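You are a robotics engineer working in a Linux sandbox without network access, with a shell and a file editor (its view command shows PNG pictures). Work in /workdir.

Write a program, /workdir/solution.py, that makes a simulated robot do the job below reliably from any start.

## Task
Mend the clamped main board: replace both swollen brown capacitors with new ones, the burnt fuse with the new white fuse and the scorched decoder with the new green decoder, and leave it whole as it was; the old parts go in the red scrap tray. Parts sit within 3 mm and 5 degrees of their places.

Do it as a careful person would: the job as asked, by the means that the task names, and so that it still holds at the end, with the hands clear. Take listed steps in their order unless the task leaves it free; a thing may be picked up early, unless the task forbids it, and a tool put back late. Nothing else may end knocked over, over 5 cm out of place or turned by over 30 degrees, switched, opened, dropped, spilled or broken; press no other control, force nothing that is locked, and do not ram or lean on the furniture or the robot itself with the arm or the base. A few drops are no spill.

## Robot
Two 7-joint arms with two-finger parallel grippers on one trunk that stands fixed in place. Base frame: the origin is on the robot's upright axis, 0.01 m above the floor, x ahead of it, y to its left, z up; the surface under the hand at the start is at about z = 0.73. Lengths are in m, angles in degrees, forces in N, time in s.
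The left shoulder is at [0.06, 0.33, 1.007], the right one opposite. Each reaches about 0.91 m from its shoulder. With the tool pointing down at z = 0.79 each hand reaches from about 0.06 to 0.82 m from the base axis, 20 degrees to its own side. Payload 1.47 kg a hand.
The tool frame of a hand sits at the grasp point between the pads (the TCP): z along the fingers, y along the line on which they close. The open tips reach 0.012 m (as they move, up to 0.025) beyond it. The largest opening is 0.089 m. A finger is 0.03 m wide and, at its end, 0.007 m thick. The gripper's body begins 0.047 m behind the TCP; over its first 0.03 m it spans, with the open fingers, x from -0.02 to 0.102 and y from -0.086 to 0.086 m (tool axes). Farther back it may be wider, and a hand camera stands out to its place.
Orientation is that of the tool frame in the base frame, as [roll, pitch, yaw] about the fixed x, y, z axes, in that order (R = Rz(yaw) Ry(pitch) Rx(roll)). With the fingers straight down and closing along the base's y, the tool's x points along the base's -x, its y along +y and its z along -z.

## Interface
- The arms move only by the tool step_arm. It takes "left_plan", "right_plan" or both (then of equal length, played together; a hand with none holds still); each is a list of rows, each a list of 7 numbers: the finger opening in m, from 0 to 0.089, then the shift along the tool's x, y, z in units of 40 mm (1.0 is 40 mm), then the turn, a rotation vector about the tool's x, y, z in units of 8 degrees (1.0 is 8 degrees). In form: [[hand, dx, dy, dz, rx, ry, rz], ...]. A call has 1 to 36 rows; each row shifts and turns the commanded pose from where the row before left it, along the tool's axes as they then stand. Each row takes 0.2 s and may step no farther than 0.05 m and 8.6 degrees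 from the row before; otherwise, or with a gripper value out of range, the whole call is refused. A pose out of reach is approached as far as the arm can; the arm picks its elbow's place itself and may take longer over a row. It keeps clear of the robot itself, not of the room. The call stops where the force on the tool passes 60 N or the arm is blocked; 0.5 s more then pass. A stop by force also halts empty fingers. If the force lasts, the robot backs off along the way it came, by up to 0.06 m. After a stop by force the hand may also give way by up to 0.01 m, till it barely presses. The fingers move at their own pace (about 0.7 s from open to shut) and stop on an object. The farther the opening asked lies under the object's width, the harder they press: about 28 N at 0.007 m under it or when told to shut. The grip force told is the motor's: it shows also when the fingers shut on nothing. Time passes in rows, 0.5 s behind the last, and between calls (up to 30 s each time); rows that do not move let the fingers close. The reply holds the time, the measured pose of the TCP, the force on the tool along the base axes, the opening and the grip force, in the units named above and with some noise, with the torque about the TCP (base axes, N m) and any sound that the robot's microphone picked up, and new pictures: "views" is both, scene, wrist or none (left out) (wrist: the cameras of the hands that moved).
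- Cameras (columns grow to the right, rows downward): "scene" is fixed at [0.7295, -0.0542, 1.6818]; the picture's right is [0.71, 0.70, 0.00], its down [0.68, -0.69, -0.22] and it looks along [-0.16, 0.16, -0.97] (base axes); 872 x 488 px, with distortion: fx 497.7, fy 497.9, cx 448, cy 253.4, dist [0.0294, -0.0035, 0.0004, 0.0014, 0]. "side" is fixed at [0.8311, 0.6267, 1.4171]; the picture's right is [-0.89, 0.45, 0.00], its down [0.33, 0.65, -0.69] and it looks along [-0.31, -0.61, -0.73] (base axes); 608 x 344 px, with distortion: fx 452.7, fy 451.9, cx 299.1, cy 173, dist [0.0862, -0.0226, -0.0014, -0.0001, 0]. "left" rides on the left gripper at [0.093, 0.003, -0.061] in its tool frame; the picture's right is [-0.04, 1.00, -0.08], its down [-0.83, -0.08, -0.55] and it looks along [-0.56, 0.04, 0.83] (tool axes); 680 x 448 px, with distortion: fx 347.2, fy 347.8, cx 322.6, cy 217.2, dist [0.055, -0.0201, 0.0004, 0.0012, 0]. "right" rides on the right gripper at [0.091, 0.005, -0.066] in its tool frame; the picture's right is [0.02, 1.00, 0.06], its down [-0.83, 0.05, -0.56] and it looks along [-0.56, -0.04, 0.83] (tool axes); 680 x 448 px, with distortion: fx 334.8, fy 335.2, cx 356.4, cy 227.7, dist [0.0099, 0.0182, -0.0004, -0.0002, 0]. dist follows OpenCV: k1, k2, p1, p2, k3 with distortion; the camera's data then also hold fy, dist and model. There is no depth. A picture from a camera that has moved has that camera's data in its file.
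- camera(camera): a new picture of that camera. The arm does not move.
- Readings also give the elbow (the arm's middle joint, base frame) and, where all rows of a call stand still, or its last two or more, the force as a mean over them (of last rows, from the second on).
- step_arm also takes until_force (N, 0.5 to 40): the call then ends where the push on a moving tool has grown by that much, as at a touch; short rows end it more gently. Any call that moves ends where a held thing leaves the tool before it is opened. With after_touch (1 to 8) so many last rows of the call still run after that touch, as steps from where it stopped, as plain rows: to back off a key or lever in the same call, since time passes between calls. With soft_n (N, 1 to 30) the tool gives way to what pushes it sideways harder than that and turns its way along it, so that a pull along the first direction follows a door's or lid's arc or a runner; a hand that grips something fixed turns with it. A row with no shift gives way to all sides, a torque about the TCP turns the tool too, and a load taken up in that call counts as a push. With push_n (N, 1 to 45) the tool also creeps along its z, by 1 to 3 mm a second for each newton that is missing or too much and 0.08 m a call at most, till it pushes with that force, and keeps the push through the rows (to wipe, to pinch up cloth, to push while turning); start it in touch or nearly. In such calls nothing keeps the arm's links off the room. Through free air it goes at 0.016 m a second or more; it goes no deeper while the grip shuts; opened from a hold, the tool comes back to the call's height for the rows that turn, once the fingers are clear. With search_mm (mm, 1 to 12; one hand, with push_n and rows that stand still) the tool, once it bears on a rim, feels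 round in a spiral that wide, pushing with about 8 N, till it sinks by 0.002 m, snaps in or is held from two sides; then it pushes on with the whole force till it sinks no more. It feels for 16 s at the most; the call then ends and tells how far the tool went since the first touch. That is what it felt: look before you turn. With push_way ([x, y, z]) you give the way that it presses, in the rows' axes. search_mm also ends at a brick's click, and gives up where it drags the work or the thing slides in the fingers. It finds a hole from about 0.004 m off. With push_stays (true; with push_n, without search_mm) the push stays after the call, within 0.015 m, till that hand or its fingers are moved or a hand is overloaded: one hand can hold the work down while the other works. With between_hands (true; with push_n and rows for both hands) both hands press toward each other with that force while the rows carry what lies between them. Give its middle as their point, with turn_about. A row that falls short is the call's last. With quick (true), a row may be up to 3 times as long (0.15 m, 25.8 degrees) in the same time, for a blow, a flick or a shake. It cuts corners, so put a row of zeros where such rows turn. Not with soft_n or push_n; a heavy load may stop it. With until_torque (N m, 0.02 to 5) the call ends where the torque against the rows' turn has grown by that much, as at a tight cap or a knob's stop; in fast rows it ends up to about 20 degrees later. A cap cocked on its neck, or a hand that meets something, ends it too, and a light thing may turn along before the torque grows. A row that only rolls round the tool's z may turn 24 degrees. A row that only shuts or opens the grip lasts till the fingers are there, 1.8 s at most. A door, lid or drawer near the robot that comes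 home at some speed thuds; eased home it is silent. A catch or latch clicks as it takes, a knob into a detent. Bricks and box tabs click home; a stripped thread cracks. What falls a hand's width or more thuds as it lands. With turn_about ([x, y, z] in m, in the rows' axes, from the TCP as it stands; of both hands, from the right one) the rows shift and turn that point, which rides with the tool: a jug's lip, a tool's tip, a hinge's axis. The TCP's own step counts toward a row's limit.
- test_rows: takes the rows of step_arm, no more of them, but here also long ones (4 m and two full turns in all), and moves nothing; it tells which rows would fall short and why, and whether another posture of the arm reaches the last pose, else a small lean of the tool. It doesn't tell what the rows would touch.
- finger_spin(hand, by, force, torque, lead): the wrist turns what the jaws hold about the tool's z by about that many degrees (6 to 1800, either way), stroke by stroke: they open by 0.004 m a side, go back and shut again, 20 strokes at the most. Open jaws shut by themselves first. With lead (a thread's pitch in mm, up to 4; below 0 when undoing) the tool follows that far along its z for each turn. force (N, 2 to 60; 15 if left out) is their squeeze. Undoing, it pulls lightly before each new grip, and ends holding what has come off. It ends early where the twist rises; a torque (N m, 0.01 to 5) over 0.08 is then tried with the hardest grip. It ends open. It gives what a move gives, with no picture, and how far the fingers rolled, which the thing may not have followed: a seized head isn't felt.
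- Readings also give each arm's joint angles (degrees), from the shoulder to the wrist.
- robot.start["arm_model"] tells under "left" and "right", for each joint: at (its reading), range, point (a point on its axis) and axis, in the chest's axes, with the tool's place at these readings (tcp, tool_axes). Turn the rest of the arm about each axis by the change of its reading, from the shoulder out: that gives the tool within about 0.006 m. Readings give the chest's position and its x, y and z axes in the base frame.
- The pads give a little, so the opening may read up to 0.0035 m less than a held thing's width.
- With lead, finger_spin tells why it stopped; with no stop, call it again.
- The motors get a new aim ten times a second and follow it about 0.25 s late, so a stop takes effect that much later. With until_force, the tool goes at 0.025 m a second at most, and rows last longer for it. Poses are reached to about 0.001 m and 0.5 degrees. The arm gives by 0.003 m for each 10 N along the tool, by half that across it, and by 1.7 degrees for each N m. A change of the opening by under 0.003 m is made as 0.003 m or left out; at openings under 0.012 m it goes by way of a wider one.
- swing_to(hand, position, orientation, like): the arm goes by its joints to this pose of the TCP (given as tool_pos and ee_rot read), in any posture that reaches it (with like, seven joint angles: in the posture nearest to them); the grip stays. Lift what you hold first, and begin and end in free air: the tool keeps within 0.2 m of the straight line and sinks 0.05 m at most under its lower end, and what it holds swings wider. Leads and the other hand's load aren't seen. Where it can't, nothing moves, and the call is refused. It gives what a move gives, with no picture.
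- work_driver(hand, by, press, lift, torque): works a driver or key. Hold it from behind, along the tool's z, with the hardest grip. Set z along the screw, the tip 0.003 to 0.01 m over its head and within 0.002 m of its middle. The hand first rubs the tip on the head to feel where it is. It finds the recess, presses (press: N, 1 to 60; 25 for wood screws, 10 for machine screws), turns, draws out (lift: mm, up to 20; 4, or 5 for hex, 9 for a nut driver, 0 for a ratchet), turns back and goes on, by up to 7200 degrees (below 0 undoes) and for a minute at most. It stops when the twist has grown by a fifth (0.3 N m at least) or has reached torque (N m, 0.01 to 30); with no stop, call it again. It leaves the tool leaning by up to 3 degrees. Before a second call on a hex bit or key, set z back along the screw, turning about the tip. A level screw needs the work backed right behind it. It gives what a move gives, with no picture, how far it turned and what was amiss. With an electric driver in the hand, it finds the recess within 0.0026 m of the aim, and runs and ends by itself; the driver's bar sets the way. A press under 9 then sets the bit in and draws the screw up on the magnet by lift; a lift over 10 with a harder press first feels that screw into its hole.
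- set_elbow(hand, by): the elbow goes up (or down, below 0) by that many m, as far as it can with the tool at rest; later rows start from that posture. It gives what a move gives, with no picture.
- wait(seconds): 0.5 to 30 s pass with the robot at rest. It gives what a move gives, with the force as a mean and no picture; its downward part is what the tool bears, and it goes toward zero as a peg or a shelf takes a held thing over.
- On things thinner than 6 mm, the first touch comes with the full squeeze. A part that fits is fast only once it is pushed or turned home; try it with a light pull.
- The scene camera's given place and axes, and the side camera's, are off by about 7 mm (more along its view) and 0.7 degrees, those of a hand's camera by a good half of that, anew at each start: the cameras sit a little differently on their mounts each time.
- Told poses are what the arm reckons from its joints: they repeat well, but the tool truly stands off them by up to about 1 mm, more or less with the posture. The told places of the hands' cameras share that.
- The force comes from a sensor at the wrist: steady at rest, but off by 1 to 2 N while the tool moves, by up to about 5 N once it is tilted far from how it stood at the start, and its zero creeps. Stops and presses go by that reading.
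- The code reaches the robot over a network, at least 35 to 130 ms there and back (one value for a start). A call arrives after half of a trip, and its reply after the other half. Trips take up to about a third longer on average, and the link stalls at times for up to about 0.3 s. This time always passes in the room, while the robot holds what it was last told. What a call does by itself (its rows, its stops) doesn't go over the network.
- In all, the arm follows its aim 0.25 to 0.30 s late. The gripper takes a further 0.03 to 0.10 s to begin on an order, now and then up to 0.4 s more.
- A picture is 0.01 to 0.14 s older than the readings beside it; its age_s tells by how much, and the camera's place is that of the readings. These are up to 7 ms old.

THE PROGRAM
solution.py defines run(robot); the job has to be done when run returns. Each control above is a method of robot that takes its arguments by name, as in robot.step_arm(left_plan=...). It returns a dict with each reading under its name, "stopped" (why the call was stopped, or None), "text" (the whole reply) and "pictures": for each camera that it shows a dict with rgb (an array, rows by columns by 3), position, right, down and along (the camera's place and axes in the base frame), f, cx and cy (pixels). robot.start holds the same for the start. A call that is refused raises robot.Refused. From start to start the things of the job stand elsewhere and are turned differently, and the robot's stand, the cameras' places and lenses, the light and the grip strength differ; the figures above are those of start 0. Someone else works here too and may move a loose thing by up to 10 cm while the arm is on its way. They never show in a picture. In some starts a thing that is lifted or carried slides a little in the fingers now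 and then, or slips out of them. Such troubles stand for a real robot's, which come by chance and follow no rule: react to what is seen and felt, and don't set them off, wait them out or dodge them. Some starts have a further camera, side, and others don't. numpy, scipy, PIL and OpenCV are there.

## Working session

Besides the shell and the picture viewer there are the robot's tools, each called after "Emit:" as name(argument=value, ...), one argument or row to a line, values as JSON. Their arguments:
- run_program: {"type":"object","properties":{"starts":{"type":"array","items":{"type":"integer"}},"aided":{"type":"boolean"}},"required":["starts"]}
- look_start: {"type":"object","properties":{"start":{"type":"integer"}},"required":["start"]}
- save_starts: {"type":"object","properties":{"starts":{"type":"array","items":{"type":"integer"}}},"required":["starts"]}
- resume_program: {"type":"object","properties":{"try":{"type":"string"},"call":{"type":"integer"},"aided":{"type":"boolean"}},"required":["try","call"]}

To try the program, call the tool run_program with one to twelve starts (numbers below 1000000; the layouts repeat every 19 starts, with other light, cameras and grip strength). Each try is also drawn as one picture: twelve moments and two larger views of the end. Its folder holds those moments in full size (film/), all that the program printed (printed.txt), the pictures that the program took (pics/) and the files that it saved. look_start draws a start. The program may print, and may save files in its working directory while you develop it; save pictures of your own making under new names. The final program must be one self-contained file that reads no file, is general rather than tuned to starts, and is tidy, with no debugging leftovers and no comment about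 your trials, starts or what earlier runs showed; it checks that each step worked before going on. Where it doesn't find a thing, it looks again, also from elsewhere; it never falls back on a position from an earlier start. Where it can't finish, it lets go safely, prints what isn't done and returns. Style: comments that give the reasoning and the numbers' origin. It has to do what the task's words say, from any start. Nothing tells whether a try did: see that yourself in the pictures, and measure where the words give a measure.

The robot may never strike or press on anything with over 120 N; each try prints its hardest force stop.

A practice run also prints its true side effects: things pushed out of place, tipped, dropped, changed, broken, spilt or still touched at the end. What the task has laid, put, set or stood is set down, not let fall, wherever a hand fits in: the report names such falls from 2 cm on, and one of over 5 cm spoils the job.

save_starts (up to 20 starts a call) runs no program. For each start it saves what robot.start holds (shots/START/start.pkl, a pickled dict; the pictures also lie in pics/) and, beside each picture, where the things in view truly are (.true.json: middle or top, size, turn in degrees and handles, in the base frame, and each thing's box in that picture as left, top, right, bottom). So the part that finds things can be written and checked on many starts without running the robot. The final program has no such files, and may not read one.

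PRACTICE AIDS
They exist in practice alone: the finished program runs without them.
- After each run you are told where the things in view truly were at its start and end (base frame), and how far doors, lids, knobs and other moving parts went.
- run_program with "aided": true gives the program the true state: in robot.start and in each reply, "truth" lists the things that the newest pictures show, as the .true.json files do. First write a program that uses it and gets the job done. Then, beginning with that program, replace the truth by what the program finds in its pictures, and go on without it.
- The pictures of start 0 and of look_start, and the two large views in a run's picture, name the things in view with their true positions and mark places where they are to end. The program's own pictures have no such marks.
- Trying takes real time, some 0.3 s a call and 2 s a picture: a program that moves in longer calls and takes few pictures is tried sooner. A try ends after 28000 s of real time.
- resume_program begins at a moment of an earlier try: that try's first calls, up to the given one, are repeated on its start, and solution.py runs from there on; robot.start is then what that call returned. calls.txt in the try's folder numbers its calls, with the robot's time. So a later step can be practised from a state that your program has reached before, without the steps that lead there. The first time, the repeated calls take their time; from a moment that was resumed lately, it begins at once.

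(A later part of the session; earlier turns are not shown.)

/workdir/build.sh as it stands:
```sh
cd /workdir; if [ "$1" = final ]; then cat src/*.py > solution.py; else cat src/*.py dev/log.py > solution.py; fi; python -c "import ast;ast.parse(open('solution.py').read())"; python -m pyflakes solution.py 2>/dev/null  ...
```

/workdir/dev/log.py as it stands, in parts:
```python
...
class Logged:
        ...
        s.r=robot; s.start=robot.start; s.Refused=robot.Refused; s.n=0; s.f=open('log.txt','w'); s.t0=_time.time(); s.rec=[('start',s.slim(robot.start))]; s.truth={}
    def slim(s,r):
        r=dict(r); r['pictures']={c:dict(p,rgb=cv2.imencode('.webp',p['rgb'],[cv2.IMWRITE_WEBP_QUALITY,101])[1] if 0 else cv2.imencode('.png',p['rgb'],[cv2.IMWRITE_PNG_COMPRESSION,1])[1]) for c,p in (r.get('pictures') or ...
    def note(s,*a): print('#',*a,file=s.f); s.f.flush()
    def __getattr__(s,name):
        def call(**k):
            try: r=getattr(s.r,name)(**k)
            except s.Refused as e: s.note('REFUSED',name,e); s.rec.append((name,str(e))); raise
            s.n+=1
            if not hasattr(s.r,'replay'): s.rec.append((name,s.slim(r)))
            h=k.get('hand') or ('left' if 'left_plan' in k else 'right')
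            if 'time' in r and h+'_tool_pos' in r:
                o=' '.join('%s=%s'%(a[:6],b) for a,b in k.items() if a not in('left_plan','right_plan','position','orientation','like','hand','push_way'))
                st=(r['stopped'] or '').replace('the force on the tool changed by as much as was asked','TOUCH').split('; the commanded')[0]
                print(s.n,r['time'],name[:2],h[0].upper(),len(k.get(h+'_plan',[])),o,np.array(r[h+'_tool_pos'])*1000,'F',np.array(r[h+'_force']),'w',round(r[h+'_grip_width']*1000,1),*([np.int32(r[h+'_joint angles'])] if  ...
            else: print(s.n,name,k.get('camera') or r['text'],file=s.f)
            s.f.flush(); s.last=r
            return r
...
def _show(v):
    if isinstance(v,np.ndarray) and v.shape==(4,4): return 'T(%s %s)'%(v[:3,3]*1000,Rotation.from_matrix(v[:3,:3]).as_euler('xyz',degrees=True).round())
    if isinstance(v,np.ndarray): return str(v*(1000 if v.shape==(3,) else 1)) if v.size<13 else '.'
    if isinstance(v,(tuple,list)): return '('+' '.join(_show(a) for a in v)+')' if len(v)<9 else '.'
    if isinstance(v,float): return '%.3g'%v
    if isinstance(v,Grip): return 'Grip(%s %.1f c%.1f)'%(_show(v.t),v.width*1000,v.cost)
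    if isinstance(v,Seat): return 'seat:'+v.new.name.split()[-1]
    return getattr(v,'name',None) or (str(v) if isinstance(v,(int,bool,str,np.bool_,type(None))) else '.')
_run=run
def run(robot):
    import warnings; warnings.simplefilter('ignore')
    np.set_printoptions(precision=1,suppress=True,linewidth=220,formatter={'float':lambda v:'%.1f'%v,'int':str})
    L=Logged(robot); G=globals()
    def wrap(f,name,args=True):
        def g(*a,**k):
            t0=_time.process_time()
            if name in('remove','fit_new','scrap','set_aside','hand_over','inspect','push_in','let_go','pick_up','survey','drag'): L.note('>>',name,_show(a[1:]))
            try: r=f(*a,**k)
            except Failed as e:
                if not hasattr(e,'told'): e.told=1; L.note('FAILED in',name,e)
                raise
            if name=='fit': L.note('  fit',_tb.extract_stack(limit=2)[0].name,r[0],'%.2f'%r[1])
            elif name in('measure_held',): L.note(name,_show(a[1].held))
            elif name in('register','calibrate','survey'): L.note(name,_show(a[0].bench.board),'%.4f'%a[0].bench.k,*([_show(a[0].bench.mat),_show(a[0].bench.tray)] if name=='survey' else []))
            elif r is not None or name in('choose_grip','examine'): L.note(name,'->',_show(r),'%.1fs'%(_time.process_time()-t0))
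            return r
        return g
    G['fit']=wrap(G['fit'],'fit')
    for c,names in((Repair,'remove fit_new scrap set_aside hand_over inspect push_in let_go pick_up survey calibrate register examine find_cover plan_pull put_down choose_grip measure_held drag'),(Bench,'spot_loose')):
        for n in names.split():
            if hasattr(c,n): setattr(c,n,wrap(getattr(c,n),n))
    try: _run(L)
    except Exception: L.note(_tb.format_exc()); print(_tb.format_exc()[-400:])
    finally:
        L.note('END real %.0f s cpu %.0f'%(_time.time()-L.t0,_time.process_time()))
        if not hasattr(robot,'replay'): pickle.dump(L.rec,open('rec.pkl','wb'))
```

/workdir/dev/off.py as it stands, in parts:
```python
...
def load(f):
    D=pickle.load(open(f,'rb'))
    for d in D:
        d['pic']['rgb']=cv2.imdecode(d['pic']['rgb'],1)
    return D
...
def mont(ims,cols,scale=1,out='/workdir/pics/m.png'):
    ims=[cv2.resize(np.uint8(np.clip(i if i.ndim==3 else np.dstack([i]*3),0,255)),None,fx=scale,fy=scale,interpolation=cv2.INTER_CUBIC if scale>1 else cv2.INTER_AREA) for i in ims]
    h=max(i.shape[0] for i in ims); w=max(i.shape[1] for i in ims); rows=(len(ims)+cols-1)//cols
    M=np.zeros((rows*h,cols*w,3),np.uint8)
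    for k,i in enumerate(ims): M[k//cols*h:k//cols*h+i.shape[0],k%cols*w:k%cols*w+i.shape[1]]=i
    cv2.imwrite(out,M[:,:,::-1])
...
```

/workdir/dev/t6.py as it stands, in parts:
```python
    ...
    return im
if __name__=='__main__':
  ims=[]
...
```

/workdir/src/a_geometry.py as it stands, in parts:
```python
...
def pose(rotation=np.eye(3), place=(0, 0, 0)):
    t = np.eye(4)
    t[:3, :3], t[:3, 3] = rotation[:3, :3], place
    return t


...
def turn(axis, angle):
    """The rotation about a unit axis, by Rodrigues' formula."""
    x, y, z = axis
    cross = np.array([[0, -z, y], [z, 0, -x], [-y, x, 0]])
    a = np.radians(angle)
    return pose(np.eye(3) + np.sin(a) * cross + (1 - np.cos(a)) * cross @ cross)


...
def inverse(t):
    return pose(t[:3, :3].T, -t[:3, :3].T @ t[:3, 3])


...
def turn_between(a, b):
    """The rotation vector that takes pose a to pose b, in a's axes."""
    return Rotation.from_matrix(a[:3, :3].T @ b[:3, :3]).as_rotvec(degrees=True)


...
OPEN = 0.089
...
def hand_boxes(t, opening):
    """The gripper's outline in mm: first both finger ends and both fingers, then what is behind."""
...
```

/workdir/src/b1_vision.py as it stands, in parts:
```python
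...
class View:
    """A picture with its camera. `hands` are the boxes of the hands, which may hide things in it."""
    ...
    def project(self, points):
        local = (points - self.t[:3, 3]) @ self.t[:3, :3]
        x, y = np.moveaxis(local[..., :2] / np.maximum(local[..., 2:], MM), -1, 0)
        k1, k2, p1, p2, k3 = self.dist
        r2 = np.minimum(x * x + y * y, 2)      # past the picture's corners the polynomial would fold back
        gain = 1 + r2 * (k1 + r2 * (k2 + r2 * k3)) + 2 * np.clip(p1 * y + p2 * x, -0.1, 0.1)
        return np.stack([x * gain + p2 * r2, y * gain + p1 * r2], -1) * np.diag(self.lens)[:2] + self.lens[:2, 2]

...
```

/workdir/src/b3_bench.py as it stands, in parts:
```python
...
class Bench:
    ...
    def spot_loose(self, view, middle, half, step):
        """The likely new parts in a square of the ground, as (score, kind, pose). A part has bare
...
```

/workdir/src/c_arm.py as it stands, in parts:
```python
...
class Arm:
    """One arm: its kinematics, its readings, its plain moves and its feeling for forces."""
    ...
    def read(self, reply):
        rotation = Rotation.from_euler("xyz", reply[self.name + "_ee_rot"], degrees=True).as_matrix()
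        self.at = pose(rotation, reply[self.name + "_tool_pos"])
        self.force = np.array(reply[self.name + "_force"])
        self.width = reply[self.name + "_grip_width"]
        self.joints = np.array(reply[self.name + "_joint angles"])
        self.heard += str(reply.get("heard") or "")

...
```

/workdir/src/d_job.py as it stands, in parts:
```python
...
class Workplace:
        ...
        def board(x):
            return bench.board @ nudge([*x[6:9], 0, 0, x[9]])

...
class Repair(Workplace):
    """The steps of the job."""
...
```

```bash
cd /workdir/runs/012_start4; tail -1 log.txt; du -sh .; grep -n "" log.txt | sed -n 1,175p | grep -v " camera " | cut -c1-190 | awk -F: '($0 ~ /#/) || $1>78'
```

```text
# END real 1044 s cpu 112
65M	.
1:# >> survey ()
25:#   fit calibrate [0.1 3.9 4.4 0.0 -0.3 -0.3] 0.66
26:#   fit calibrate [0.3 0.3 -0.1 0.1 -0.1 -0.0 -5.9 -2.6 4.4 0.6 0.0] 0.70
27:# calibrate T([617.7 -25.9 774.4] [0.0 0.0 -92.0]) 1.2824
50:#   fit calibrate [-3.0 -1.0 -6.0 0.1 -0.1 -0.2] 0.92
51:#   fit calibrate [-0.2 -0.3 0.1 -0.2 0.1 -0.1 0.1 0.0 -0.7 0.2 0.0] 0.61
52:# calibrate T([617.7 -26.1 773.7] [0.0 0.0 -92.0]) 1.2907
55:#   fit find_tray [3.8 7.2 -0.0 0.0 0.0 1.6 -0.0 -0.0] 0.89
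56:#   fit find_mat [-1.0 2.8 0.0 0.0 -0.0 -0.7] 0.96
57:#   fit find_mat [0.3 0.1 0.0 0.0 0.0 -0.1] 0.96
58:# spot_loose -> ((0.511 new capacitor T([780.2 206.0 751.7] [-100.0 90.0 0.0])) (1.38 new decoder T([516.2 -38.5 753.2] [90.0 0.0 30.0])) (0.425 new decoder T([538.7 -23.5 753.2] [90.0 0.
59:# spot_loose -> ((1.48 new capacitor T([741.0 -34.9 751.7] [-90.0 90.0 0.0])) (1.15 new capacitor T([555.0 -438.4 751.7] [-30.0 90.0 0.0])) (0.901 new capacitor T([538.5 -450.4 751.7] [-3
60:# survey T([617.7 -26.1 774.0] [0.0 0.0 -92.0]) 1.2865 T([616.6 -17.3 749.3] [0.0 0.0 -89.0]) T([646.5 -254.2 749.3] [0.0 0.0 92.0])
61:# >> remove (seat:capacitor)
62:# plan_pull -> (Grip(T([10.6 -6.1 21.9] [180.0 -30.0 150.0]) 20.6 c1.2) T([-99.4 -20.6 21.8] [135.0 -0.0 90.0])) 0.9s
68:#   fit register [-0.1 -0.4 -0.2 0.1 0.2 -0.2] 0.65
69:# register T([617.3 -27.0 774.0] [0.0 0.0 -92.0]) 1.2865
79:#   fit register [0.0 0.3 0.1 0.0 0.1 0.2] 1.00
80:# register T([617.1 -26.5 774.0] [0.0 0.0 -92.0]) 1.2865
81:62 94.8 st R 15  [642.0 26.3 818.1] F [0.0 -0.3 0.2] w 34.4  
82:63 95.9 st R 1  [641.7 26.1 818.1] F [0.3 -0.6 0.2] w 21.2  
83:64 96.7 st R 1  [641.8 26.1 818.1] F [-1.3 -0.7 0.5] w 21.2  
84:65 97.5 st R 1  [641.8 26.1 818.2] F [-1.2 0.0 -1.7] w 21.2  
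85:66 98.3 st R 1  [641.9 26.3 818.2] F [-0.9 -0.9 -7.4] w 21.2  
86:67 99.2 st R 1  [642.0 26.4 818.3] F [-1.8 -1.8 -9.3] w 21.2  
87:68 100.0 st R 1  [642.0 26.4 818.3] F [-1.1 -1.8 -11.2] w 21.2  
88:69 100.8 st R 1  [641.9 26.4 818.3] F [0.5 -0.4 -13.1] w 21.2  
89:70 101.7 st L 1  [600.4 72.9 795.5] F [-1.3 -0.5 23.9] w 0.0  
90:71 102.5 st R 1  [642.3 26.4 820.3] F [-2.5 -1.0 -13.7] w 21.2  
91:72 103.3 st L 1  [600.4 73.0 795.5] F [1.5 -1.2 25.3] w 0.0  
92:73 105.0 st R 1  [644.1 27.4 828.8] F [0.1 -0.3 0.0] w 21.2  pop
93:74 107.5 st R 5  [641.1 26.4 863.7] F [-0.1 -0.3 0.0] w 21.2  
94:75 108.3 st L 1  [602.1 72.0 795.6] F [-2.1 1.2 4.3] w 0.0  
95:76 110.3 st L 6  [577.2 111.0 928.8] F [-0.2 -0.5 -0.1] w 0.0  
96:77 112.3 sw L 0  [325.9 380.1 1033.6] F [0.0 -0.3 -0.3] w 0.0 [-10 -41 0 141 0 80 -11]  
97:78 113.8 st L 4  [350.1 380.2 969.8] F [-0.1 -0.4 -0.2] w 0.0  
98:# >> scrap (right)
99:79 114.9 st R 2  [640.9 26.2 887.1] F [0.0 -0.1 0.2] w 21.2  
100:80 117.0 sw R 0  [561.9 -247.3 906.2] F [0.2 0.5 0.3] w 21.2 [9 -1 0 145 -9 1 9]  
102:#   fit find_tray [-6.7 8.2 -0.0 0.0 0.0 1.6 -0.0 0.0] 0.79
103:82 118.8 st R 4  [638.7 -251.6 841.1] F [0.2 0.1 0.3] w 21.2  
104:83 120.9 st R 2 until_=3 [638.9 -252.6 803.5] F [0.3 -0.2 0.1] w 21.2  
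105:84 122.8 st R 10 until_=3 [638.7 -252.5 795.9] F [-0.1 -0.1 0.4] w 21.2 stopped in row 7 (right hand): TOUCH 
106:85 123.7 st R 1  [637.7 -252.2 796.0] F [-0.1 0.0 0.6] w 21.2  
107:86 124.7 st R 1  [637.7 -252.2 796.0] F [0.3 0.0 0.1] w 34.9  
108:87 126.1 st R 3  [638.0 -252.2 840.6] F [0.1 0.0 0.1] w 34.9  
109:# put_down -> T([650.2 -252.7 774.2] [0.0 0.0 -152.0]) 0.1s
110:# >> remove (seat:capacitor)
111:# plan_pull -> (Grip(T([4.2 -7.3 23.8] [180.0 -20.0 120.0]) 20.6 c0.8) T([-99.4 20.6 21.8] [135.0 0.0 90.0])) 0.8s
112:88 128.2 st R 3  [637.7 -252.1 872.8] F [0.2 -0.2 0.2] w 34.9  
113:89 130.2 sw R 0  [349.4 -380.3 969.9] F [0.2 -0.1 0.4] w 34.9 [-9 -36 0 148 0 67 -9]  
114:90 131.0 st L 1  [350.0 380.2 969.9] F [0.1 0.0 -0.3] w 0.0  
115:91 133.3 sw L 0  [641.2 72.2 865.4] F [-0.1 -0.7 -0.2] w 0.0 [11 35 0 93 55 58 -24]  
116:92 134.3 st L 2  [641.7 72.1 841.6] F [0.0 -0.8 0.0] w 0.0  
118:#   fit register [0.1 -0.1 -0.3 0.0 0.2 -0.2] 0.59
119:# register T([616.5 -27.1 774.0] [0.0 0.0 -92.0]) 1.2865
120:94 136.4 st L 4  [641.2 71.3 802.2] F [0.5 -0.6 0.4] w 0.0  
121:95 138.0 st L 6 until_=3 [641.1 72.0 795.6] F [0.0 -0.5 0.3] w 0.0 stopped in row 5 (left hand): TOUCH 
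122:96 138.8 st L 1  [640.8 72.1 795.5] F [3.0 -1.9 9.0] w 0.0  
123:97 139.7 st L 1  [640.7 72.3 795.5] F [2.2 -1.1 17.0] w 0.0  
124:98 140.5 st R 1  [349.8 -379.7 969.8] F [0.0 -0.2 0.1] w 34.9  
125:99 142.0 st R 3  [338.2 -379.4 1002.1] F [0.0 0.2 0.1] w 34.9  
126:100 144.1 sw R 0  [572.2 14.7 903.9] F [0.2 -0.3 0.1] w 34.9 [33 19 0 109 -5 31 10]  
127:101 145.4 st R 3  [584.1 34.0 865.1] F [0.1 -0.1 0.1] w 34.9  
129:#   fit register [-0.2 -0.0 0.5 -0.0 -0.0 0.3] 1.00
130:# register T([617.5 -25.9 774.0] [0.0 0.0 -92.0]) 1.2865
131:103 149.6 st R 15  [584.9 35.5 820.6] F [-0.1 0.0 0.0] w 34.9  
132:104 152.6 st R 12  [584.9 35.1 820.4] F [0.0 0.1 0.4] w 34.9  
133:105 153.8 st R 1  [584.6 35.7 820.1] F [-0.1 1.5 0.9] w 21.2  
134:106 154.7 st R 1  [584.7 35.7 820.2] F [-1.5 0.9 0.8] w 21.2  
135:107 155.5 st R 1  [584.7 35.8 820.2] F [0.4 -0.1 -3.7] w 21.2  
136:108 156.3 st R 1  [584.8 35.9 820.2] F [-1.5 -1.9 -6.4] w 21.2  
137:109 157.2 st R 1  [584.9 35.9 820.2] F [-2.0 -2.2 -9.0] w 21.2  
138:110 158.0 st R 1  [584.9 35.9 820.2] F [-1.6 -0.4 -10.7] w 21.2  
139:111 158.8 st R 1  [584.9 35.8 820.9] F [-1.0 1.2 -13.2] w 21.2  
140:112 159.7 st L 1  [640.2 72.3 795.4] F [1.8 -1.5 21.3] w 0.0  
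141:113 160.5 st R 1  [590.9 39.6 838.4] F [0.6 0.3 2.7] w 21.2  pop
142:114 162.3 st R 6  [584.7 34.8 864.9] F [-0.1 0.0 -0.2] w 21.2  
143:115 163.2 st L 1  [641.2 71.7 795.4] F [-3.4 1.6 7.0] w 0.0  
144:116 165.7 st L 8  [602.1 136.8 969.6] F [-0.1 -0.3 0.3] w 0.0  
145:117 167.7 sw L 0  [310.3 380.6 1073.9] F [0.2 -0.2 -0.3] w 0.0 [-10 -43 0 135 0 88 -10]  
146:118 169.3 st L 5  [349.3 380.4 970.0] F [-0.4 -0.2 -0.1] w 0.0  
147:# >> scrap (right)
148:119 170.4 st R 2  [584.9 35.6 888.7] F [0.2 0.1 0.0] w 21.2  
149:120 172.1 sw R 0  [559.6 -246.5 906.6] F [-0.2 0.3 -0.1] w 21.2 [10 -1 -2 145 -11 2 12]  
151:#   fit find_tray [-3.2 8.1 -0.0 0.0 0.0 1.6 0.0 0.0] 0.82
152:122 173.8 st R 4  [633.9 -233.1 842.3] F [0.1 -0.2 -0.1] w 21.2  
153:123 176.0 st R 2 until_=3 [633.8 -233.1 805.4] F [0.4 0.1 0.1] w 21.2  
154:124 177.8 st R 10 until_=3 [634.2 -233.5 798.0] F [0.1 0.0 0.4] w 21.2 stopped in row 6 (right hand): TOUCH 
155:125 178.6 st R 1  [634.2 -233.4 798.0] F [0.2 -0.1 0.4] w 21.2  
156:126 179.7 st R 1  [634.2 -233.4 798.1] F [0.3 0.0 0.1] w 34.9  
157:127 180.9 st R 3  [633.1 -234.3 842.6] F [-0.1 0.1 0.0] w 34.9  
158:# put_down -> T([642.6 -235.1 774.2] [0.0 -0.0 -132.0]) 0.1s
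159:# >> fit_new (seat:capacitor)
160:128 182.4 st R 1  [633.4 -234.1 842.9] F [-0.1 0.1 0.2] w 88.4  
161:129 183.6 st R 2  [632.9 -234.3 860.2] F [0.2 0.0 0.1] w 88.4  
162:130 185.1 sw R 0  [668.0 -50.4 862.8] F [0.1 -0.2 0.2] w 88.4 [24 29 0 110 -4 6 5]  
163:131 186.2 st R 2  [667.9 -50.1 849.5] F [0.1 -0.1 0.4] w 88.4  
165:# spot_loose -> ((1.33 new capacitor T([740.0 -37.9 751.7] [-90.0 90.0 0.0])) (. new fuse T([712.0 -148.9 752.2] [0.0 0.0 120.0])) (. new fuse T([712.0 -125.9 752.2] [0.0 0.0 60.0])) (. 
166:133 188.4 st R 3  [664.9 -116.3 849.3] F [0.2 0.0 0.1] w 88.4  
168:#   fit measure_lying [0.3 0.7 0.6 2.3 2.3 -1.0] 1.00
169:#   fit measure_lying [0.1 -0.2 0.0 0.0 -0.0 -0.2] 1.00
170:# examine -> T([740.4 -37.3 751.7] [-177.0 -90.0 -94.0]) 1.9s
171:# choose_grip -> None 0.0s
172:# choose_grip -> (right Grip(T([740.5 -31.6 772.9] [180.0 -20.0 89.0]) 20.6 c0.5) 0.005) 2.9s
173:# >> pick_up (new capacitor T([740.4 -37.3 751.7] [-177.0 -90.0 -94.0]) right Grip(T([740.5 -31.6 772.9] [180.0 -20.0 89.0]) 20.6 c0.5) 0.005)
174:135 193.6 st R 1  [665.2 -116.2 849.5] F [0.1 0.0 0.3] w 25.6  
175:136 194.7 st R 2  [665.8 -116.4 873.2] F [0.2 0.1 0.4] w 25.6  
```

```bash
cd /workdir/runs; for d in 011*; do echo $d $(ls -l --time-style=+%T $d/pics/*.png | awk '{print $6}' | sort | sed -n '1p;$p') $(tail -1 $d/calls.txt | cut -c1-60); done; ls -l --time-style=+%T 012_start4 ; ls 012_start4/pics | wc -l;  ls 012_start4/pics | tail -3; cd 012_start4;  cat > /workdir/lg <<'E'
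#!/bin/bash
# lg RUN FROM TO [all]
f=$(ls -d /workdir/runs/$1*|head -1)/log.txt
grep -n "" $f | sed -n "$2,$3p" | sed 's/stopped in row \([0-9]*\) ([a-z]* hand)://; s/  */ /g; s/\.0\([] ]\)/\1/g; s/-0\([] ]\)/0\1/g; s/new //g' | if [ -n "$4" ]; then cat; else grep -E "#|TOUCH|snap|pop|thud|search|left the" | grep -v -E "spot_loose|fit find_tray|fit register|plan_pull|>> pick_up"; fi | cut -c1-${W:-150}
E
chmod +x /workdir/lg; /workdir/lg 012 176 330 | grep -v "fit measure_lying"
```

```text
011_start20 00:00:00 00:00:00 45 54.9 s swing_to
011_start25 00:00:00 00:00:00 45 62.6 s swing_to
011_start30 00:00:00 00:00:00 43 54.9 s swing_to
011_start31 00:00:00 00:00:00 45 60.2 s swing_to
011_start36 00:00:00 00:00:00 45 57.9 s swing_to
total 1740
-rw-r--r-- 1 agent agent   11959 00:00:00 calls.txt
drwxr-xr-x 2 agent agent    4096 23:13:18 film
-rw-r--r-- 1 agent agent 1565892 00:00:00 film.png
-rw-r--r-- 1 agent agent   87082 23:12:52 log.txt
drwxr-xr-x 2 agent agent   12288 23:12:35 pics
-rw-r--r-- 1 agent agent     930 23:12:52 printed.txt
-rw-r--r-- 1 agent agent   85912 22:55:27 solution.py
280
629_left.png
635_right.json
635_right.png
179:# fit pick_up [0.7 -2.2 0 0 0 0.6] 1.00
186:# >> set_aside (right -0.05 .)
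190:# choose_grip -> (right Grip(T([438.4 -37 769.3] [180 0 69]) 20.6 c0.9) 0.014) 0.0s
193:151 223.8 st R 2 until_=3 [433.9 -48.9 816.8] F [0.1 0.1 0.1] w 0 the held thing left the tool 
194:# FAILED in put_down the capacitor slipped out of the right hand
195:# >> let_go ()
198:# >> fit_(seat:capacitor)
219:# examine -> None 1.4s
239:# examine -> None 1.4s
251:# examine -> T([785.6 203.1 751.7] [90 -84 166]) 2.0s
252:# choose_grip -> None 0.1s
253:# choose_grip -> (left Grip(T([780.3 204.4 772.4] [165 0 76]) 20.5 c1.0) 0.014) 0.1s
260:# fit pick_up [0.2 -1.3 0 0 0 -0.3] 1.00
265:# >> set_aside (left 0.05 .)
269:# choose_grip -> (left Grip(T([422.5 45 769.3] [180 0 -164]) 20.6 c0.9) 0.014) 0.0s
273:190 285.5 st L 10 until_=3 [438.4 55.5 772.2] F [-0.1 0 -0.2] w 21.2 TOUCH 
277:# put_down -> T([440 50.3 751.7] [89 -84 107]) 0.2s
287:# examine -> T([441.1 53.4 751.7] [90 -66 106]) 1.9s
288:# choose_grip -> (left Grip(T([423.7 48.3 769.3] [180 0 -164]) 20.6 c0.9) 0.014) 0.0s
295:# fit pick_up [0.2 0.5 0 0 0 -0.1] 1.00
302:# >> hand_over (left seat:capacitor)
307:# fit measure_held [1.8 -0.2 -1.2 0.1 -0.7 0.4 0 0 0] 1.00
308:# measure_held T([-17 -0.2 16.5] [91 -38 -90])
312:# fit measure_held [0.3 0 -0.2 -0.1 0.2 -0.1 0 0.4 -0.8] 0.95
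313:# measure_held T([-16.7 -0.2 16.3] [92 72 -88])
320:# hand_over -> right 1.3s
321:# >> inspect (right)
329:# fit measure_held [-1 -0.3 0.9 -1.1 -0.9 0.3 1.1 2.4 1.2] 0.85
330:# measure_held T([-0.4 -0.3 26.7] [-179 -1 -90])
```

```bash
cd /workdir; ./lg 012 180 193 a; ./lg 012 313 362 a | grep -v camera; grep -n -E ">> (fit_new|remove)|FAILED" runs/012_start4/log.txt | cut -c1-150 | tail -22
```

```text
180:140 201.7 st R 13 [741.5 -33.2 797.5] F [-0.1 -0.3 0.3] w 25.6 
181:141 204.7 st R 12 [740.7 -33.6 797.2] F [0 -0.1 0.3] w 25.6 
182:142 207.8 st R 12 [742 -33.9 797.7] F [0 0.1 0.1] w 25.6 
183:143 211 st R 13 until_=3 [741.4 -33.7 772.9] F [0.2 -0.1 0.4] w 25.6 
184:144 212 st R 1 [741.5 -33.7 773.1] F [0.2 -0.1 0.5] w 21.2 
185:145 213.8 st R 5 [740.8 -33.6 818.1] F [0 -0.1 0.2] w 21.2 
186:# >> set_aside (right -0.05 .)
187:146 215.1 st R 3 [740.6 -33 876.7] F [0 0 0] w 21.2 
188:147 219.1 sw R 0 [358.9 -86.3 917.6] F [-0.2 -0.1 0.1] w 21.2 [57 -30 -27 165 -49 12 39] 
189:148 camera right
190:# choose_grip -> (right Grip(T([438.4 -37 769.3] [180 0 69]) 20.6 c0.9) 0.014) 0.0s
191:149 222.1 sw R 0 [433.8 -48.3 875.1] F [0.1 -0.2 0.1] w 21.2 [38 -1 -3 140 26 27 -56] 
192:150 223.3 st R 3 [434.4 -49 818] F [-0.2 0.1 0.2] w 20.8 
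193:151 223.8 st R 2 until_=3 [433.9 -48.9 816.8] F [0.1 0.1 0.1] w 0 the held thing left the tool 
313:# measure_held T([-16.7 -0.2 16.3] [92 72 -88])
314:218 334.4 st R 14 [429.5 -55.1 896.1] F [0 0 0.4] w 34.9 
315:219 337.4 st R 12 [430.4 -55.2 897.3] F [-0.2 -0.3 0.1] w 34.9 
316:220 340.5 st R 12 [429.7 -55.1 896.2] F [-0.3 -0.3 0.2] w 34.9 
317:221 341.9 st R 1 until_=4 [429.3 -41 883.2] F [-0.2 -0.4 0] w 34.9 
318:222 342.9 st R 1 [429.2 -41.5 882.9] F [-0.8 -1.4 0.2] w 21.2 
319:223 344.4 st L 1 [430 0.1 864.2] F [-0.3 -0.4 0.1] w 88.8 
320:# hand_over -> right 1.3s
321:# >> inspect (right)
323:225 345.7 st R 3 [429 -41.3 883] F [-0.1 -0.1 0.3] w 21.2 
325:227 348.3 st R 9 [429.3 -41.2 882.8] F [-0.3 -0.2 0.1] w 21.2 
327:229 350.8 st R 9 [428.9 -41.4 883] F [-0.3 -0.2 0] w 21.2 
329:# fit measure_held [-1 -0.3 0.9 -1.1 -0.9 0.3 1.1 2.4 1.2] 0.85
330:# measure_held T([-0.4 -0.3 26.7] [-179 -1 -90])
331:231 353 st R 2 [429.1 -75.8 918.5] F [-0.2 0 -0.2] w 21.2 
332:232 354.1 st L 2 [430.4 0.2 883.7] F [-0.2 -0.3 0] w 88.8 
333:233 356.4 sw L 0 [349.3 379.8 970] F [0.1 -0.1 0] w 88.8 [-9 -35 0 148 0 67 -9] 
334:# >> push_in (right seat:capacitor)
335:234 363.4 sw R 0 [649.2 37.8 892.8] F [-0.1 0.1 -0.1] w 21.2 [30 56 2 43 -2 81 -145] 
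336:235 364.6 st R 2 [648.7 38.3 868.5] F [0 -0.1 0.4] w 21.2 
338:# fit register [-0.1 -0.2 -0.1 0.1 0.2 0] 1.00
339:# register T([618.8 -26.4 774] [0 0 -92]) 1.2865
340:237 368.6 st R 14 [650.8 37.4 834] F [-0.1 0 -0.1] w 21.2 
341:238 370.5 st R 8 until_=3 [650.9 37.4 826.8] F [0.5 0.9 -0.1] w 21.2 TOUCH 
342:239 371.4 st R 1 [650.7 37.3 826.9] F [2.1 1.6 2.5] w 21.2 
343:240 381.7 st R 3 push_n=15 search=3 [651.3 37.2 822.6] F [-0.1 0.9 1.2] w 21.2 it sank and bears again, or is held from two sides snap
344:241 382.5 st R 1 [651.4 37.3 822.6] F [-0.7 -1.2 -0.7] w 21.2 
345:242 383.4 st R 1 [651.3 37.3 822.6] F [-0.4 -0.5 -0.3] w 21.2 
346:243 384.4 st R 1 [651.4 37.3 822.7] F [-0.3 0.2 0.1] w 35.3 
347:244 385.8 st R 4 [651.5 37.3 867.7] F [0 -0.1 -0.1] w 35.3 
348:# push_in -> True 0.7s
349:# >> fit_(seat:capacitor)
350:245 387.4 st R 1 [651.5 37.3 867.9] F [-0.2 -0.1 0.1] w 88.8 
351:246 392.7 sw R 0 [349.3 -90.6 862.7] F [0 -0.3 0.2] w 88.8 [49 -15 -26 160 -94 -1 80] 
352:247 393.7 st R 2 [349.3 -91.4 849.7] F [-0.1 -0.1 0.2] w 88.8 
354:# spot_loose -> ((1.04 capacitor T([417 -45.7 751.7] [-170 90 0])) (1.36 decoder T([516 -33.7 753.2] [90 0 20])) (. fuse T([528 -57.7 752.2] [0 0 
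355:249 396 st R 3 [286 -76.1 849.3] F [0 0.2 0.7] w 88.8 
357:# fit measure_lying [1.9 0.1 -8.7 -0.5 -3.9 -1.8] 0.30
358:# fit measure_lying [2.8 2.9 -9.4 -0.4 -3.1 -0.4] 0.31
359:# fit measure_lying [1.4 -2.8 -8.6 -0.4 -4.1 -2] 0.30
360:# fit measure_lying [2.9 -0.9 -3.8 -0.9 3 -13.2] 0.40
361:# fit measure_lying [1.9 1.7 -10 0.7 -4.1 -12.2] 0.23
362:# fit measure_lying [3.7 -3.8 -3.5 -0.9 2.8 -12.8] 0.40
61:# >> remove (seat:capacitor)
110:# >> remove (seat:capacitor)
159:# >> fit_new (seat:capacitor)
194:# FAILED in put_down the new capacitor slipped out of the right hand
198:# >> fit_new (seat:capacitor)
349:# >> fit_new (seat:capacitor)
769:# FAILED in fit_new no new capacitor was found
773:# >> fit_new (seat:capacitor)
910:# FAILED in fit_new a move of the right arm was refused (it found no way there; nothing moved)
914:# >> fit_new (seat:capacitor)
1080:# FAILED in pick_up the new capacitor is no longer where it was
1084:# >> remove (seat:fuse)
1085:# FAILED in plan_pull the hands cannot both get at the burnt fuse
1089:# >> remove (seat:fuse)
1090:# FAILED in plan_pull the hands cannot both get at the burnt fuse
1094:# >> remove (seat:fuse)
1095:# FAILED in plan_pull the hands cannot both get at the burnt fuse
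1099:# >> fit_new (seat:fuse)
1192:# FAILED in push_in the right arm did not get there (out of reach)
1208:# >> fit_new (seat:fuse)
1239:# FAILED in push_in a move of the right arm was refused (it found no way there; nothing moved)
1246:# FAILED in set_aside a move of the right arm was refused (it found no way there; nothing moved)
```

View /workdir/runs/012_start4/film.png

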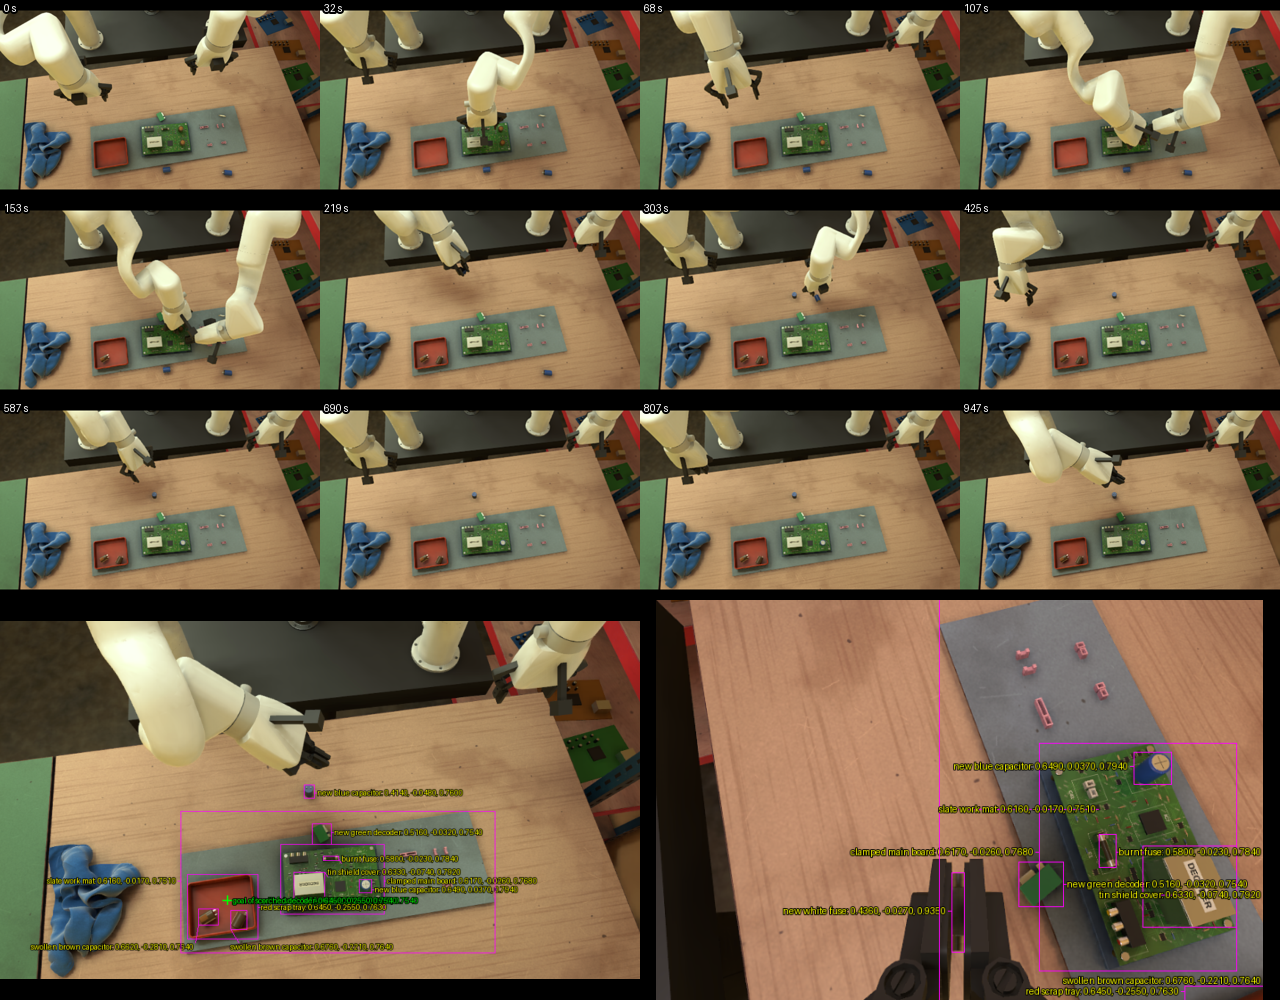

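```bash
cd /workdir/dev; ls ../runs/012_start4/ ../runs/012_start4/film | head -30; cat ../runs/012_start4/pics/635_right.json | head -c 900; echo; sed -n '5,12p;246,252p' ../runs/012_start4/calls.txt; ls ../runs/012_start4/pics | sed -n '1,20p' | tr '\n' ' '; grep -n camera ../runs/012_start4/log.txt | head -5
```

```text
../runs/012_start4/:
calls.txt
film
film.png
log.txt
pics
printed.txt
solution.py

../runs/012_start4/film:
00_0s.png
01_32s.png
02_68s.png
03_107s.png
04_153s.png
05_219s.png
06_303s.png
07_425s.png
08_587s.png
09_690s.png
10_807s.png
11_947s.png
{"position": [0.4595, 0.0109, 0.9237], "right": [0.9548, -0.2936, 0.047], "down": [-0.2713, -0.9249, -0.2662], "along": [0.1215, 0.2414, -0.9628], "f": 352.2, "cx": 360.4, "cy": 235.8, "fy": 353.3, "dist": [0.0105, -0.0014, -0.0017, -0.0006, 0], "model": "radial", "age_s": 0.037}
5 9.9 s camera
6 11.4 s step_arm
7 14.6 s swing_to
8 14.6 s camera
9 15.7 s step_arm
10 18.1 s swing_to
11 18.2 s camera
12 19.4 s step_arm
246 392.7 s swing_to
247 393.7 s step_arm
248 393.8 s camera
249 396.0 s step_arm
250 396.1 s camera
251 397.8 s step_arm
252 401.8 s swing_to
000_left.json 000_left.png 000_right.json 000_right.png 000_scene.json 000_scene.png 000_side.json 000_side.png 004_scene.json 004_scene.png 006_left.json 006_left.png 010_left.json 010_left.png 013_left.json 013_left.png 019_left.json 019_left.png 024_left.json 024_left.png 4:3 camera scene
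6:5 camera left
9:8 camera left
12:11 camera left
17:16 camera left
```

```bash
cd /workdir; python - <<'E'
s=open('dev/log.py').read()
a=s.index("    def slim"); b=s.index("    def note")
s=s[:a]+'''    def slim(s,r):
        r=dict(r); r['pictures']={c:dict(p,rgb=None) for c,p in (r.get('pictures') or {}).items()}; return r
    def state(s):
        j=s.job; b=j.bench; nm=lambda k:k and k.name
        return dict(arms=[dict(at=a.at,aim=a.aim,width=a.width,grip=a.grip,joints=a.joints,load=nm(a.load),held=a.held,level=getattr(a,'level',None),eye_correction=a.eye_correction) for a in j.arms],
            bench=dict(board=b.board.copy(),k=b.k,mat=b.mat,tray=b.tray,tray_size=b.tray_size),loose=[(nm(e[0]),*e[1:]) for e in b.loose],holds=[nm(x.holds) for x in b.seats])
'''+s[b:]
s=s.replace("s.rec.append((name,s.slim(r)))","s.rec.append((name,s.slim(r),s.n,s.state()))")
s=s.replace("    try: _run(L)\n","""    _i=Repair.__init__
    def init(self,r): _i(self,r); L.job=self
    Repair.__init__=init
    _s=Arm.settle
    def settle(self,t,*a,**k): _s(self,t,*a,**k); L.note('settle',(self.at[:3,3]-t[:3,3])*1000,turn_between(t,self.at))
    Arm.settle=settle
    try: _run(L)
""")
s=s.replace("pickle.dump(L.rec,open('rec.pkl','wb'))","pickle.dump((L.rec,[p and p.__dict__ for p in(L.job.bench.board_print,L.job.bench.cover_print)]),open('rec.pkl','wb'))")
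s=s.replace("isinstance(v,float)","isinstance(v,(float,np.floating))")
open('dev/log.py','w').write(s)
E
cd dev; cat > r12.py <<'E'
from off import *
import json,re
R='/workdir/runs/012_start4/'
st=pickle.load(open('../shots/4/start.pkl','rb'))
class Rb: start=st; Refused=Exception
J=Repair(Rb); B=J.bench
B.board=pose(turn(Z,-92),[.6177,-.0261,.774]); B.k=1.2865; B.mat=pose(turn(Z,-89),[.6166,-.0173,.7493]); B.tray=pose(turn(Z,92),[.6465,-.2542,.7493]); B.tray_size=B.TRAY*B.k
ns=[int(l.split()[0]) for l in open(R+'log.txt') if ' camera ' in l]; fs=sorted(glob.glob(R+'pics/*.png'))[4:]
cor=dict(left=[.4,4.2,4.3,.1,-.4,-.3],right=[-3.2,-1.3,-5.9,-.1,0,-.3])
def V(n):
    f=fs[ns.index(n)]; p=json.load(open(f[:-3]+'json')); p['rgb']=cv2.imread(f)[:,:,::-1]; h=f[:-4].split('_')[-1]; a=J.arms[h=='right']
    return View(p,hand_boxes(View(p).t@inverse(a.eye),OPEN)[:-2],np.array(cor[h]))
if __name__=='__main__':
  print(ns[:16]); ims=[]
  for n in(ns[7],ns[13],132,248):
    v=V(n); im=np.uint8(v.rgb).copy()
    for s,kind,t in B.spot_loose(v,v.t[:3,3],*((0.3,0.0015) if n<100 else (0.13,0.001))):
        p=np.int32(v.project(t[:3,3])); cv2.circle(im,tuple(p.tolist()),12,(255,255,0)); cv2.putText(im,'%s%.1f'%(kind.name[4],s),tuple((p+12).tolist()),0,0.5,(255,255,0))
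    ims.append(im)
  mont(ims,2)
E
python r12.py
```

```text
[3, 5, 8, 11, 16, 20, 23, 25, 29, 32, 37, 42, 45, 47, 52, 61]
```

View /workdir/pics/m.png

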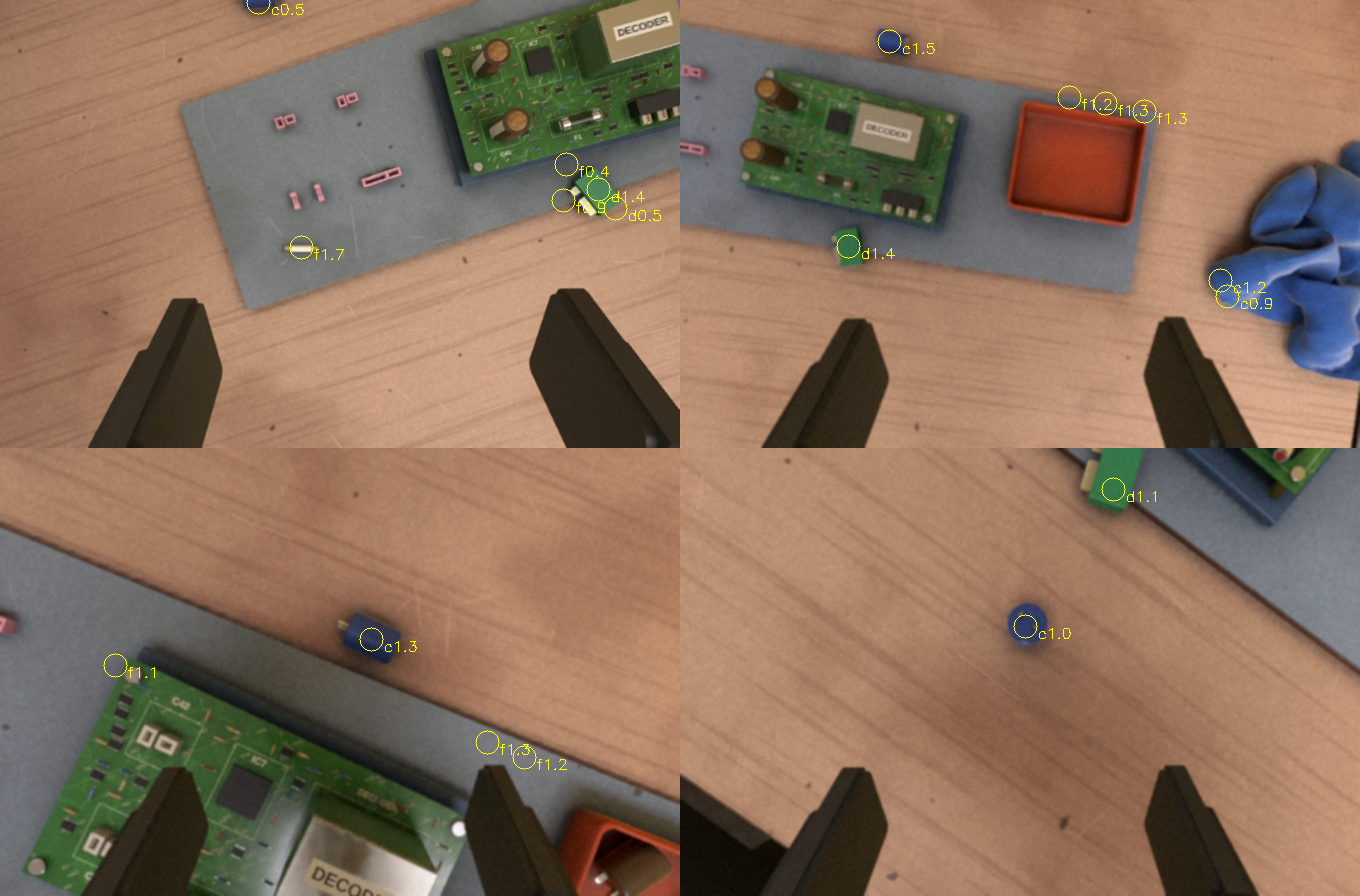

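```bash
cd /workdir; ./lg 012 906 909 a; echo; ./lg 012 1170 1192 a | grep -v "fit "; echo; ./lg 012 1226 1246 a | grep -E "sw |REFU|choose"; python - <<'E'
import pickle
st=pickle.load(open('shots/4/start.pkl','rb')); print(st['arm_model']['right']['range'])
E
grep " sw " runs/012_start4/log.txt | awk '{print $0}' | sed 's/.*w [0-9.]* //' | awk '{gsub(/[][]/,""); if ($5>90||$5<-90||$6<0) print}' | head -20 | tr '\n' ';'
```

```text
906:# fit measure_lying [3.2 0.1 -0.6 0.1 -2.3 8.5] 0.26
907:# examine -> None 1.4s
908:435 670.9 st R 2 [419.5 -433 862.4] F [-0.4 0.3 -0.1] w 88.8 
909:# REFUSED swing_to it found no way there; nothing moved

1170:537 829 st R 14 [579.8 -25.7 819.6] F [-1 -0.2 -0.1] w 5.7 
1171:538 832 st R 12 [578.8 -25.1 820.5] F [-0.6 -0.2 -0.2] w 5.7 
1172:539 835 st R 12 [580 -26.3 819.6] F [-0.7 -0.3 0.2] w 5.7 
1173:540 836.2 st R 8 until_=3 [579.9 -26.6 818.6] F [-0.8 -0.3 0.7] w 5.7 TOUCH 
1174:541 837 st R 1 [579.2 -26.9 818.5] F [0.5 0.2 3.4] w 5.7 
1175:542 854 st R 3 push_n=15 search=3 [581.3 -28.1 815.7] F [-5.8 -0.1 8] w 5.7 
1176:543 854.9 st R 1 [581.6 -28.6 815.8] F [-3.9 -0.9 3.4] w 5.7 
1177:544 856.7 st R 6 [582.4 -28.5 860.2] F [-0.9 -0.3 0] w 5.7 
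1178:# push_in -> False 0.7s
1179:# >> push_in (right seat:fuse)
1180:545 857.6 st R 1 [584.3 -28.5 849.6] F [-1 -0.3 0.2] w 5.7 
1181:546 camera right
1183:# register T([617.8 -25.8 774] [0 0 -92]) 1.2865
1184:547 861.5 st R 14 [584.4 -29.3 816.4] F [-1.3 -0.3 2.6] w 5.7 
1185:548 864.6 st R 12 [579.3 -25.4 819.1] F [-0.9 -0.4 0.1] w 5.7 
1186:549 867.6 st R 12 [579.6 -25.8 819.9] F [-0.8 -0.1 0.1] w 5.7 
1187:550 869.2 st R 8 until_=3 [580.6 -26.1 816] F [-0.5 -0.5 0.5] w 5.7 TOUCH 
1188:551 870.1 st R 1 [579.5 -26.1 816.2] F [-0.7 0.1 4.6] w 5.7 
1189:552 882.5 st R 3 push_n=15 search=3 [571.8 -21 815.2] F [-3.1 -0.1 8.6] w 5.7 
1190:553 883.3 st R 1 [572.3 -20.9 815.5] F [0 0.2 2.5] w 5.7 
1191:554 885.1 st R 6 [572.8 -22.4 858.4] F [-1.1 -0.3 0.1] w 5.7 
1192:# FAILED in push_in the right arm did not get there (out of reach)

1238:# REFUSED swing_to it found no way there; nothing moved
1245:# REFUSED swing_to it found no way there; nothing moved
[[-175.0, 175.0], [-116.0, 118.0], [-175.0, 175.0], [-3.0, 181.0], [-175.0, 175.0], [-95.0, 178.0], [-175.0, 175.0]]
32 14 0 149 0 -38 0  ;31 9 -1 156 1 -40 0  ;-2 -4 4 157 53 -9 -41  ;-4 -17 -30 162 -94 0 78  ;49 -15 -26 160 -94 -1 80  ;19 -9 -26 157 81 -14 -66  ;19 -9 -26 156 85 -14 -70  ;-5 -17 -29 162 -92 0 76  ;-3 -4 5 158 48 -9 -36  ;-17 14 0 134 -24 -2 22  ;-4 -7 3 162 38 -9 -27  ;-5 -17 -29 162 -91 0 75  ;52 -15 -27 160 -94 -1 79  ;101 -33 -28 165 107 -33 -89  ;-2 -7 4 160 57 -9 -43  ;-5 -17 -29 162 -92 0 76  ;15 -8 -22 157 82 -13 -67  ;20 -9 -27 156 84 -14 -69  ;-5 -17 -30 162 -93 0 77  ;20 -8 -27 157 82 -14 -67  ;
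```

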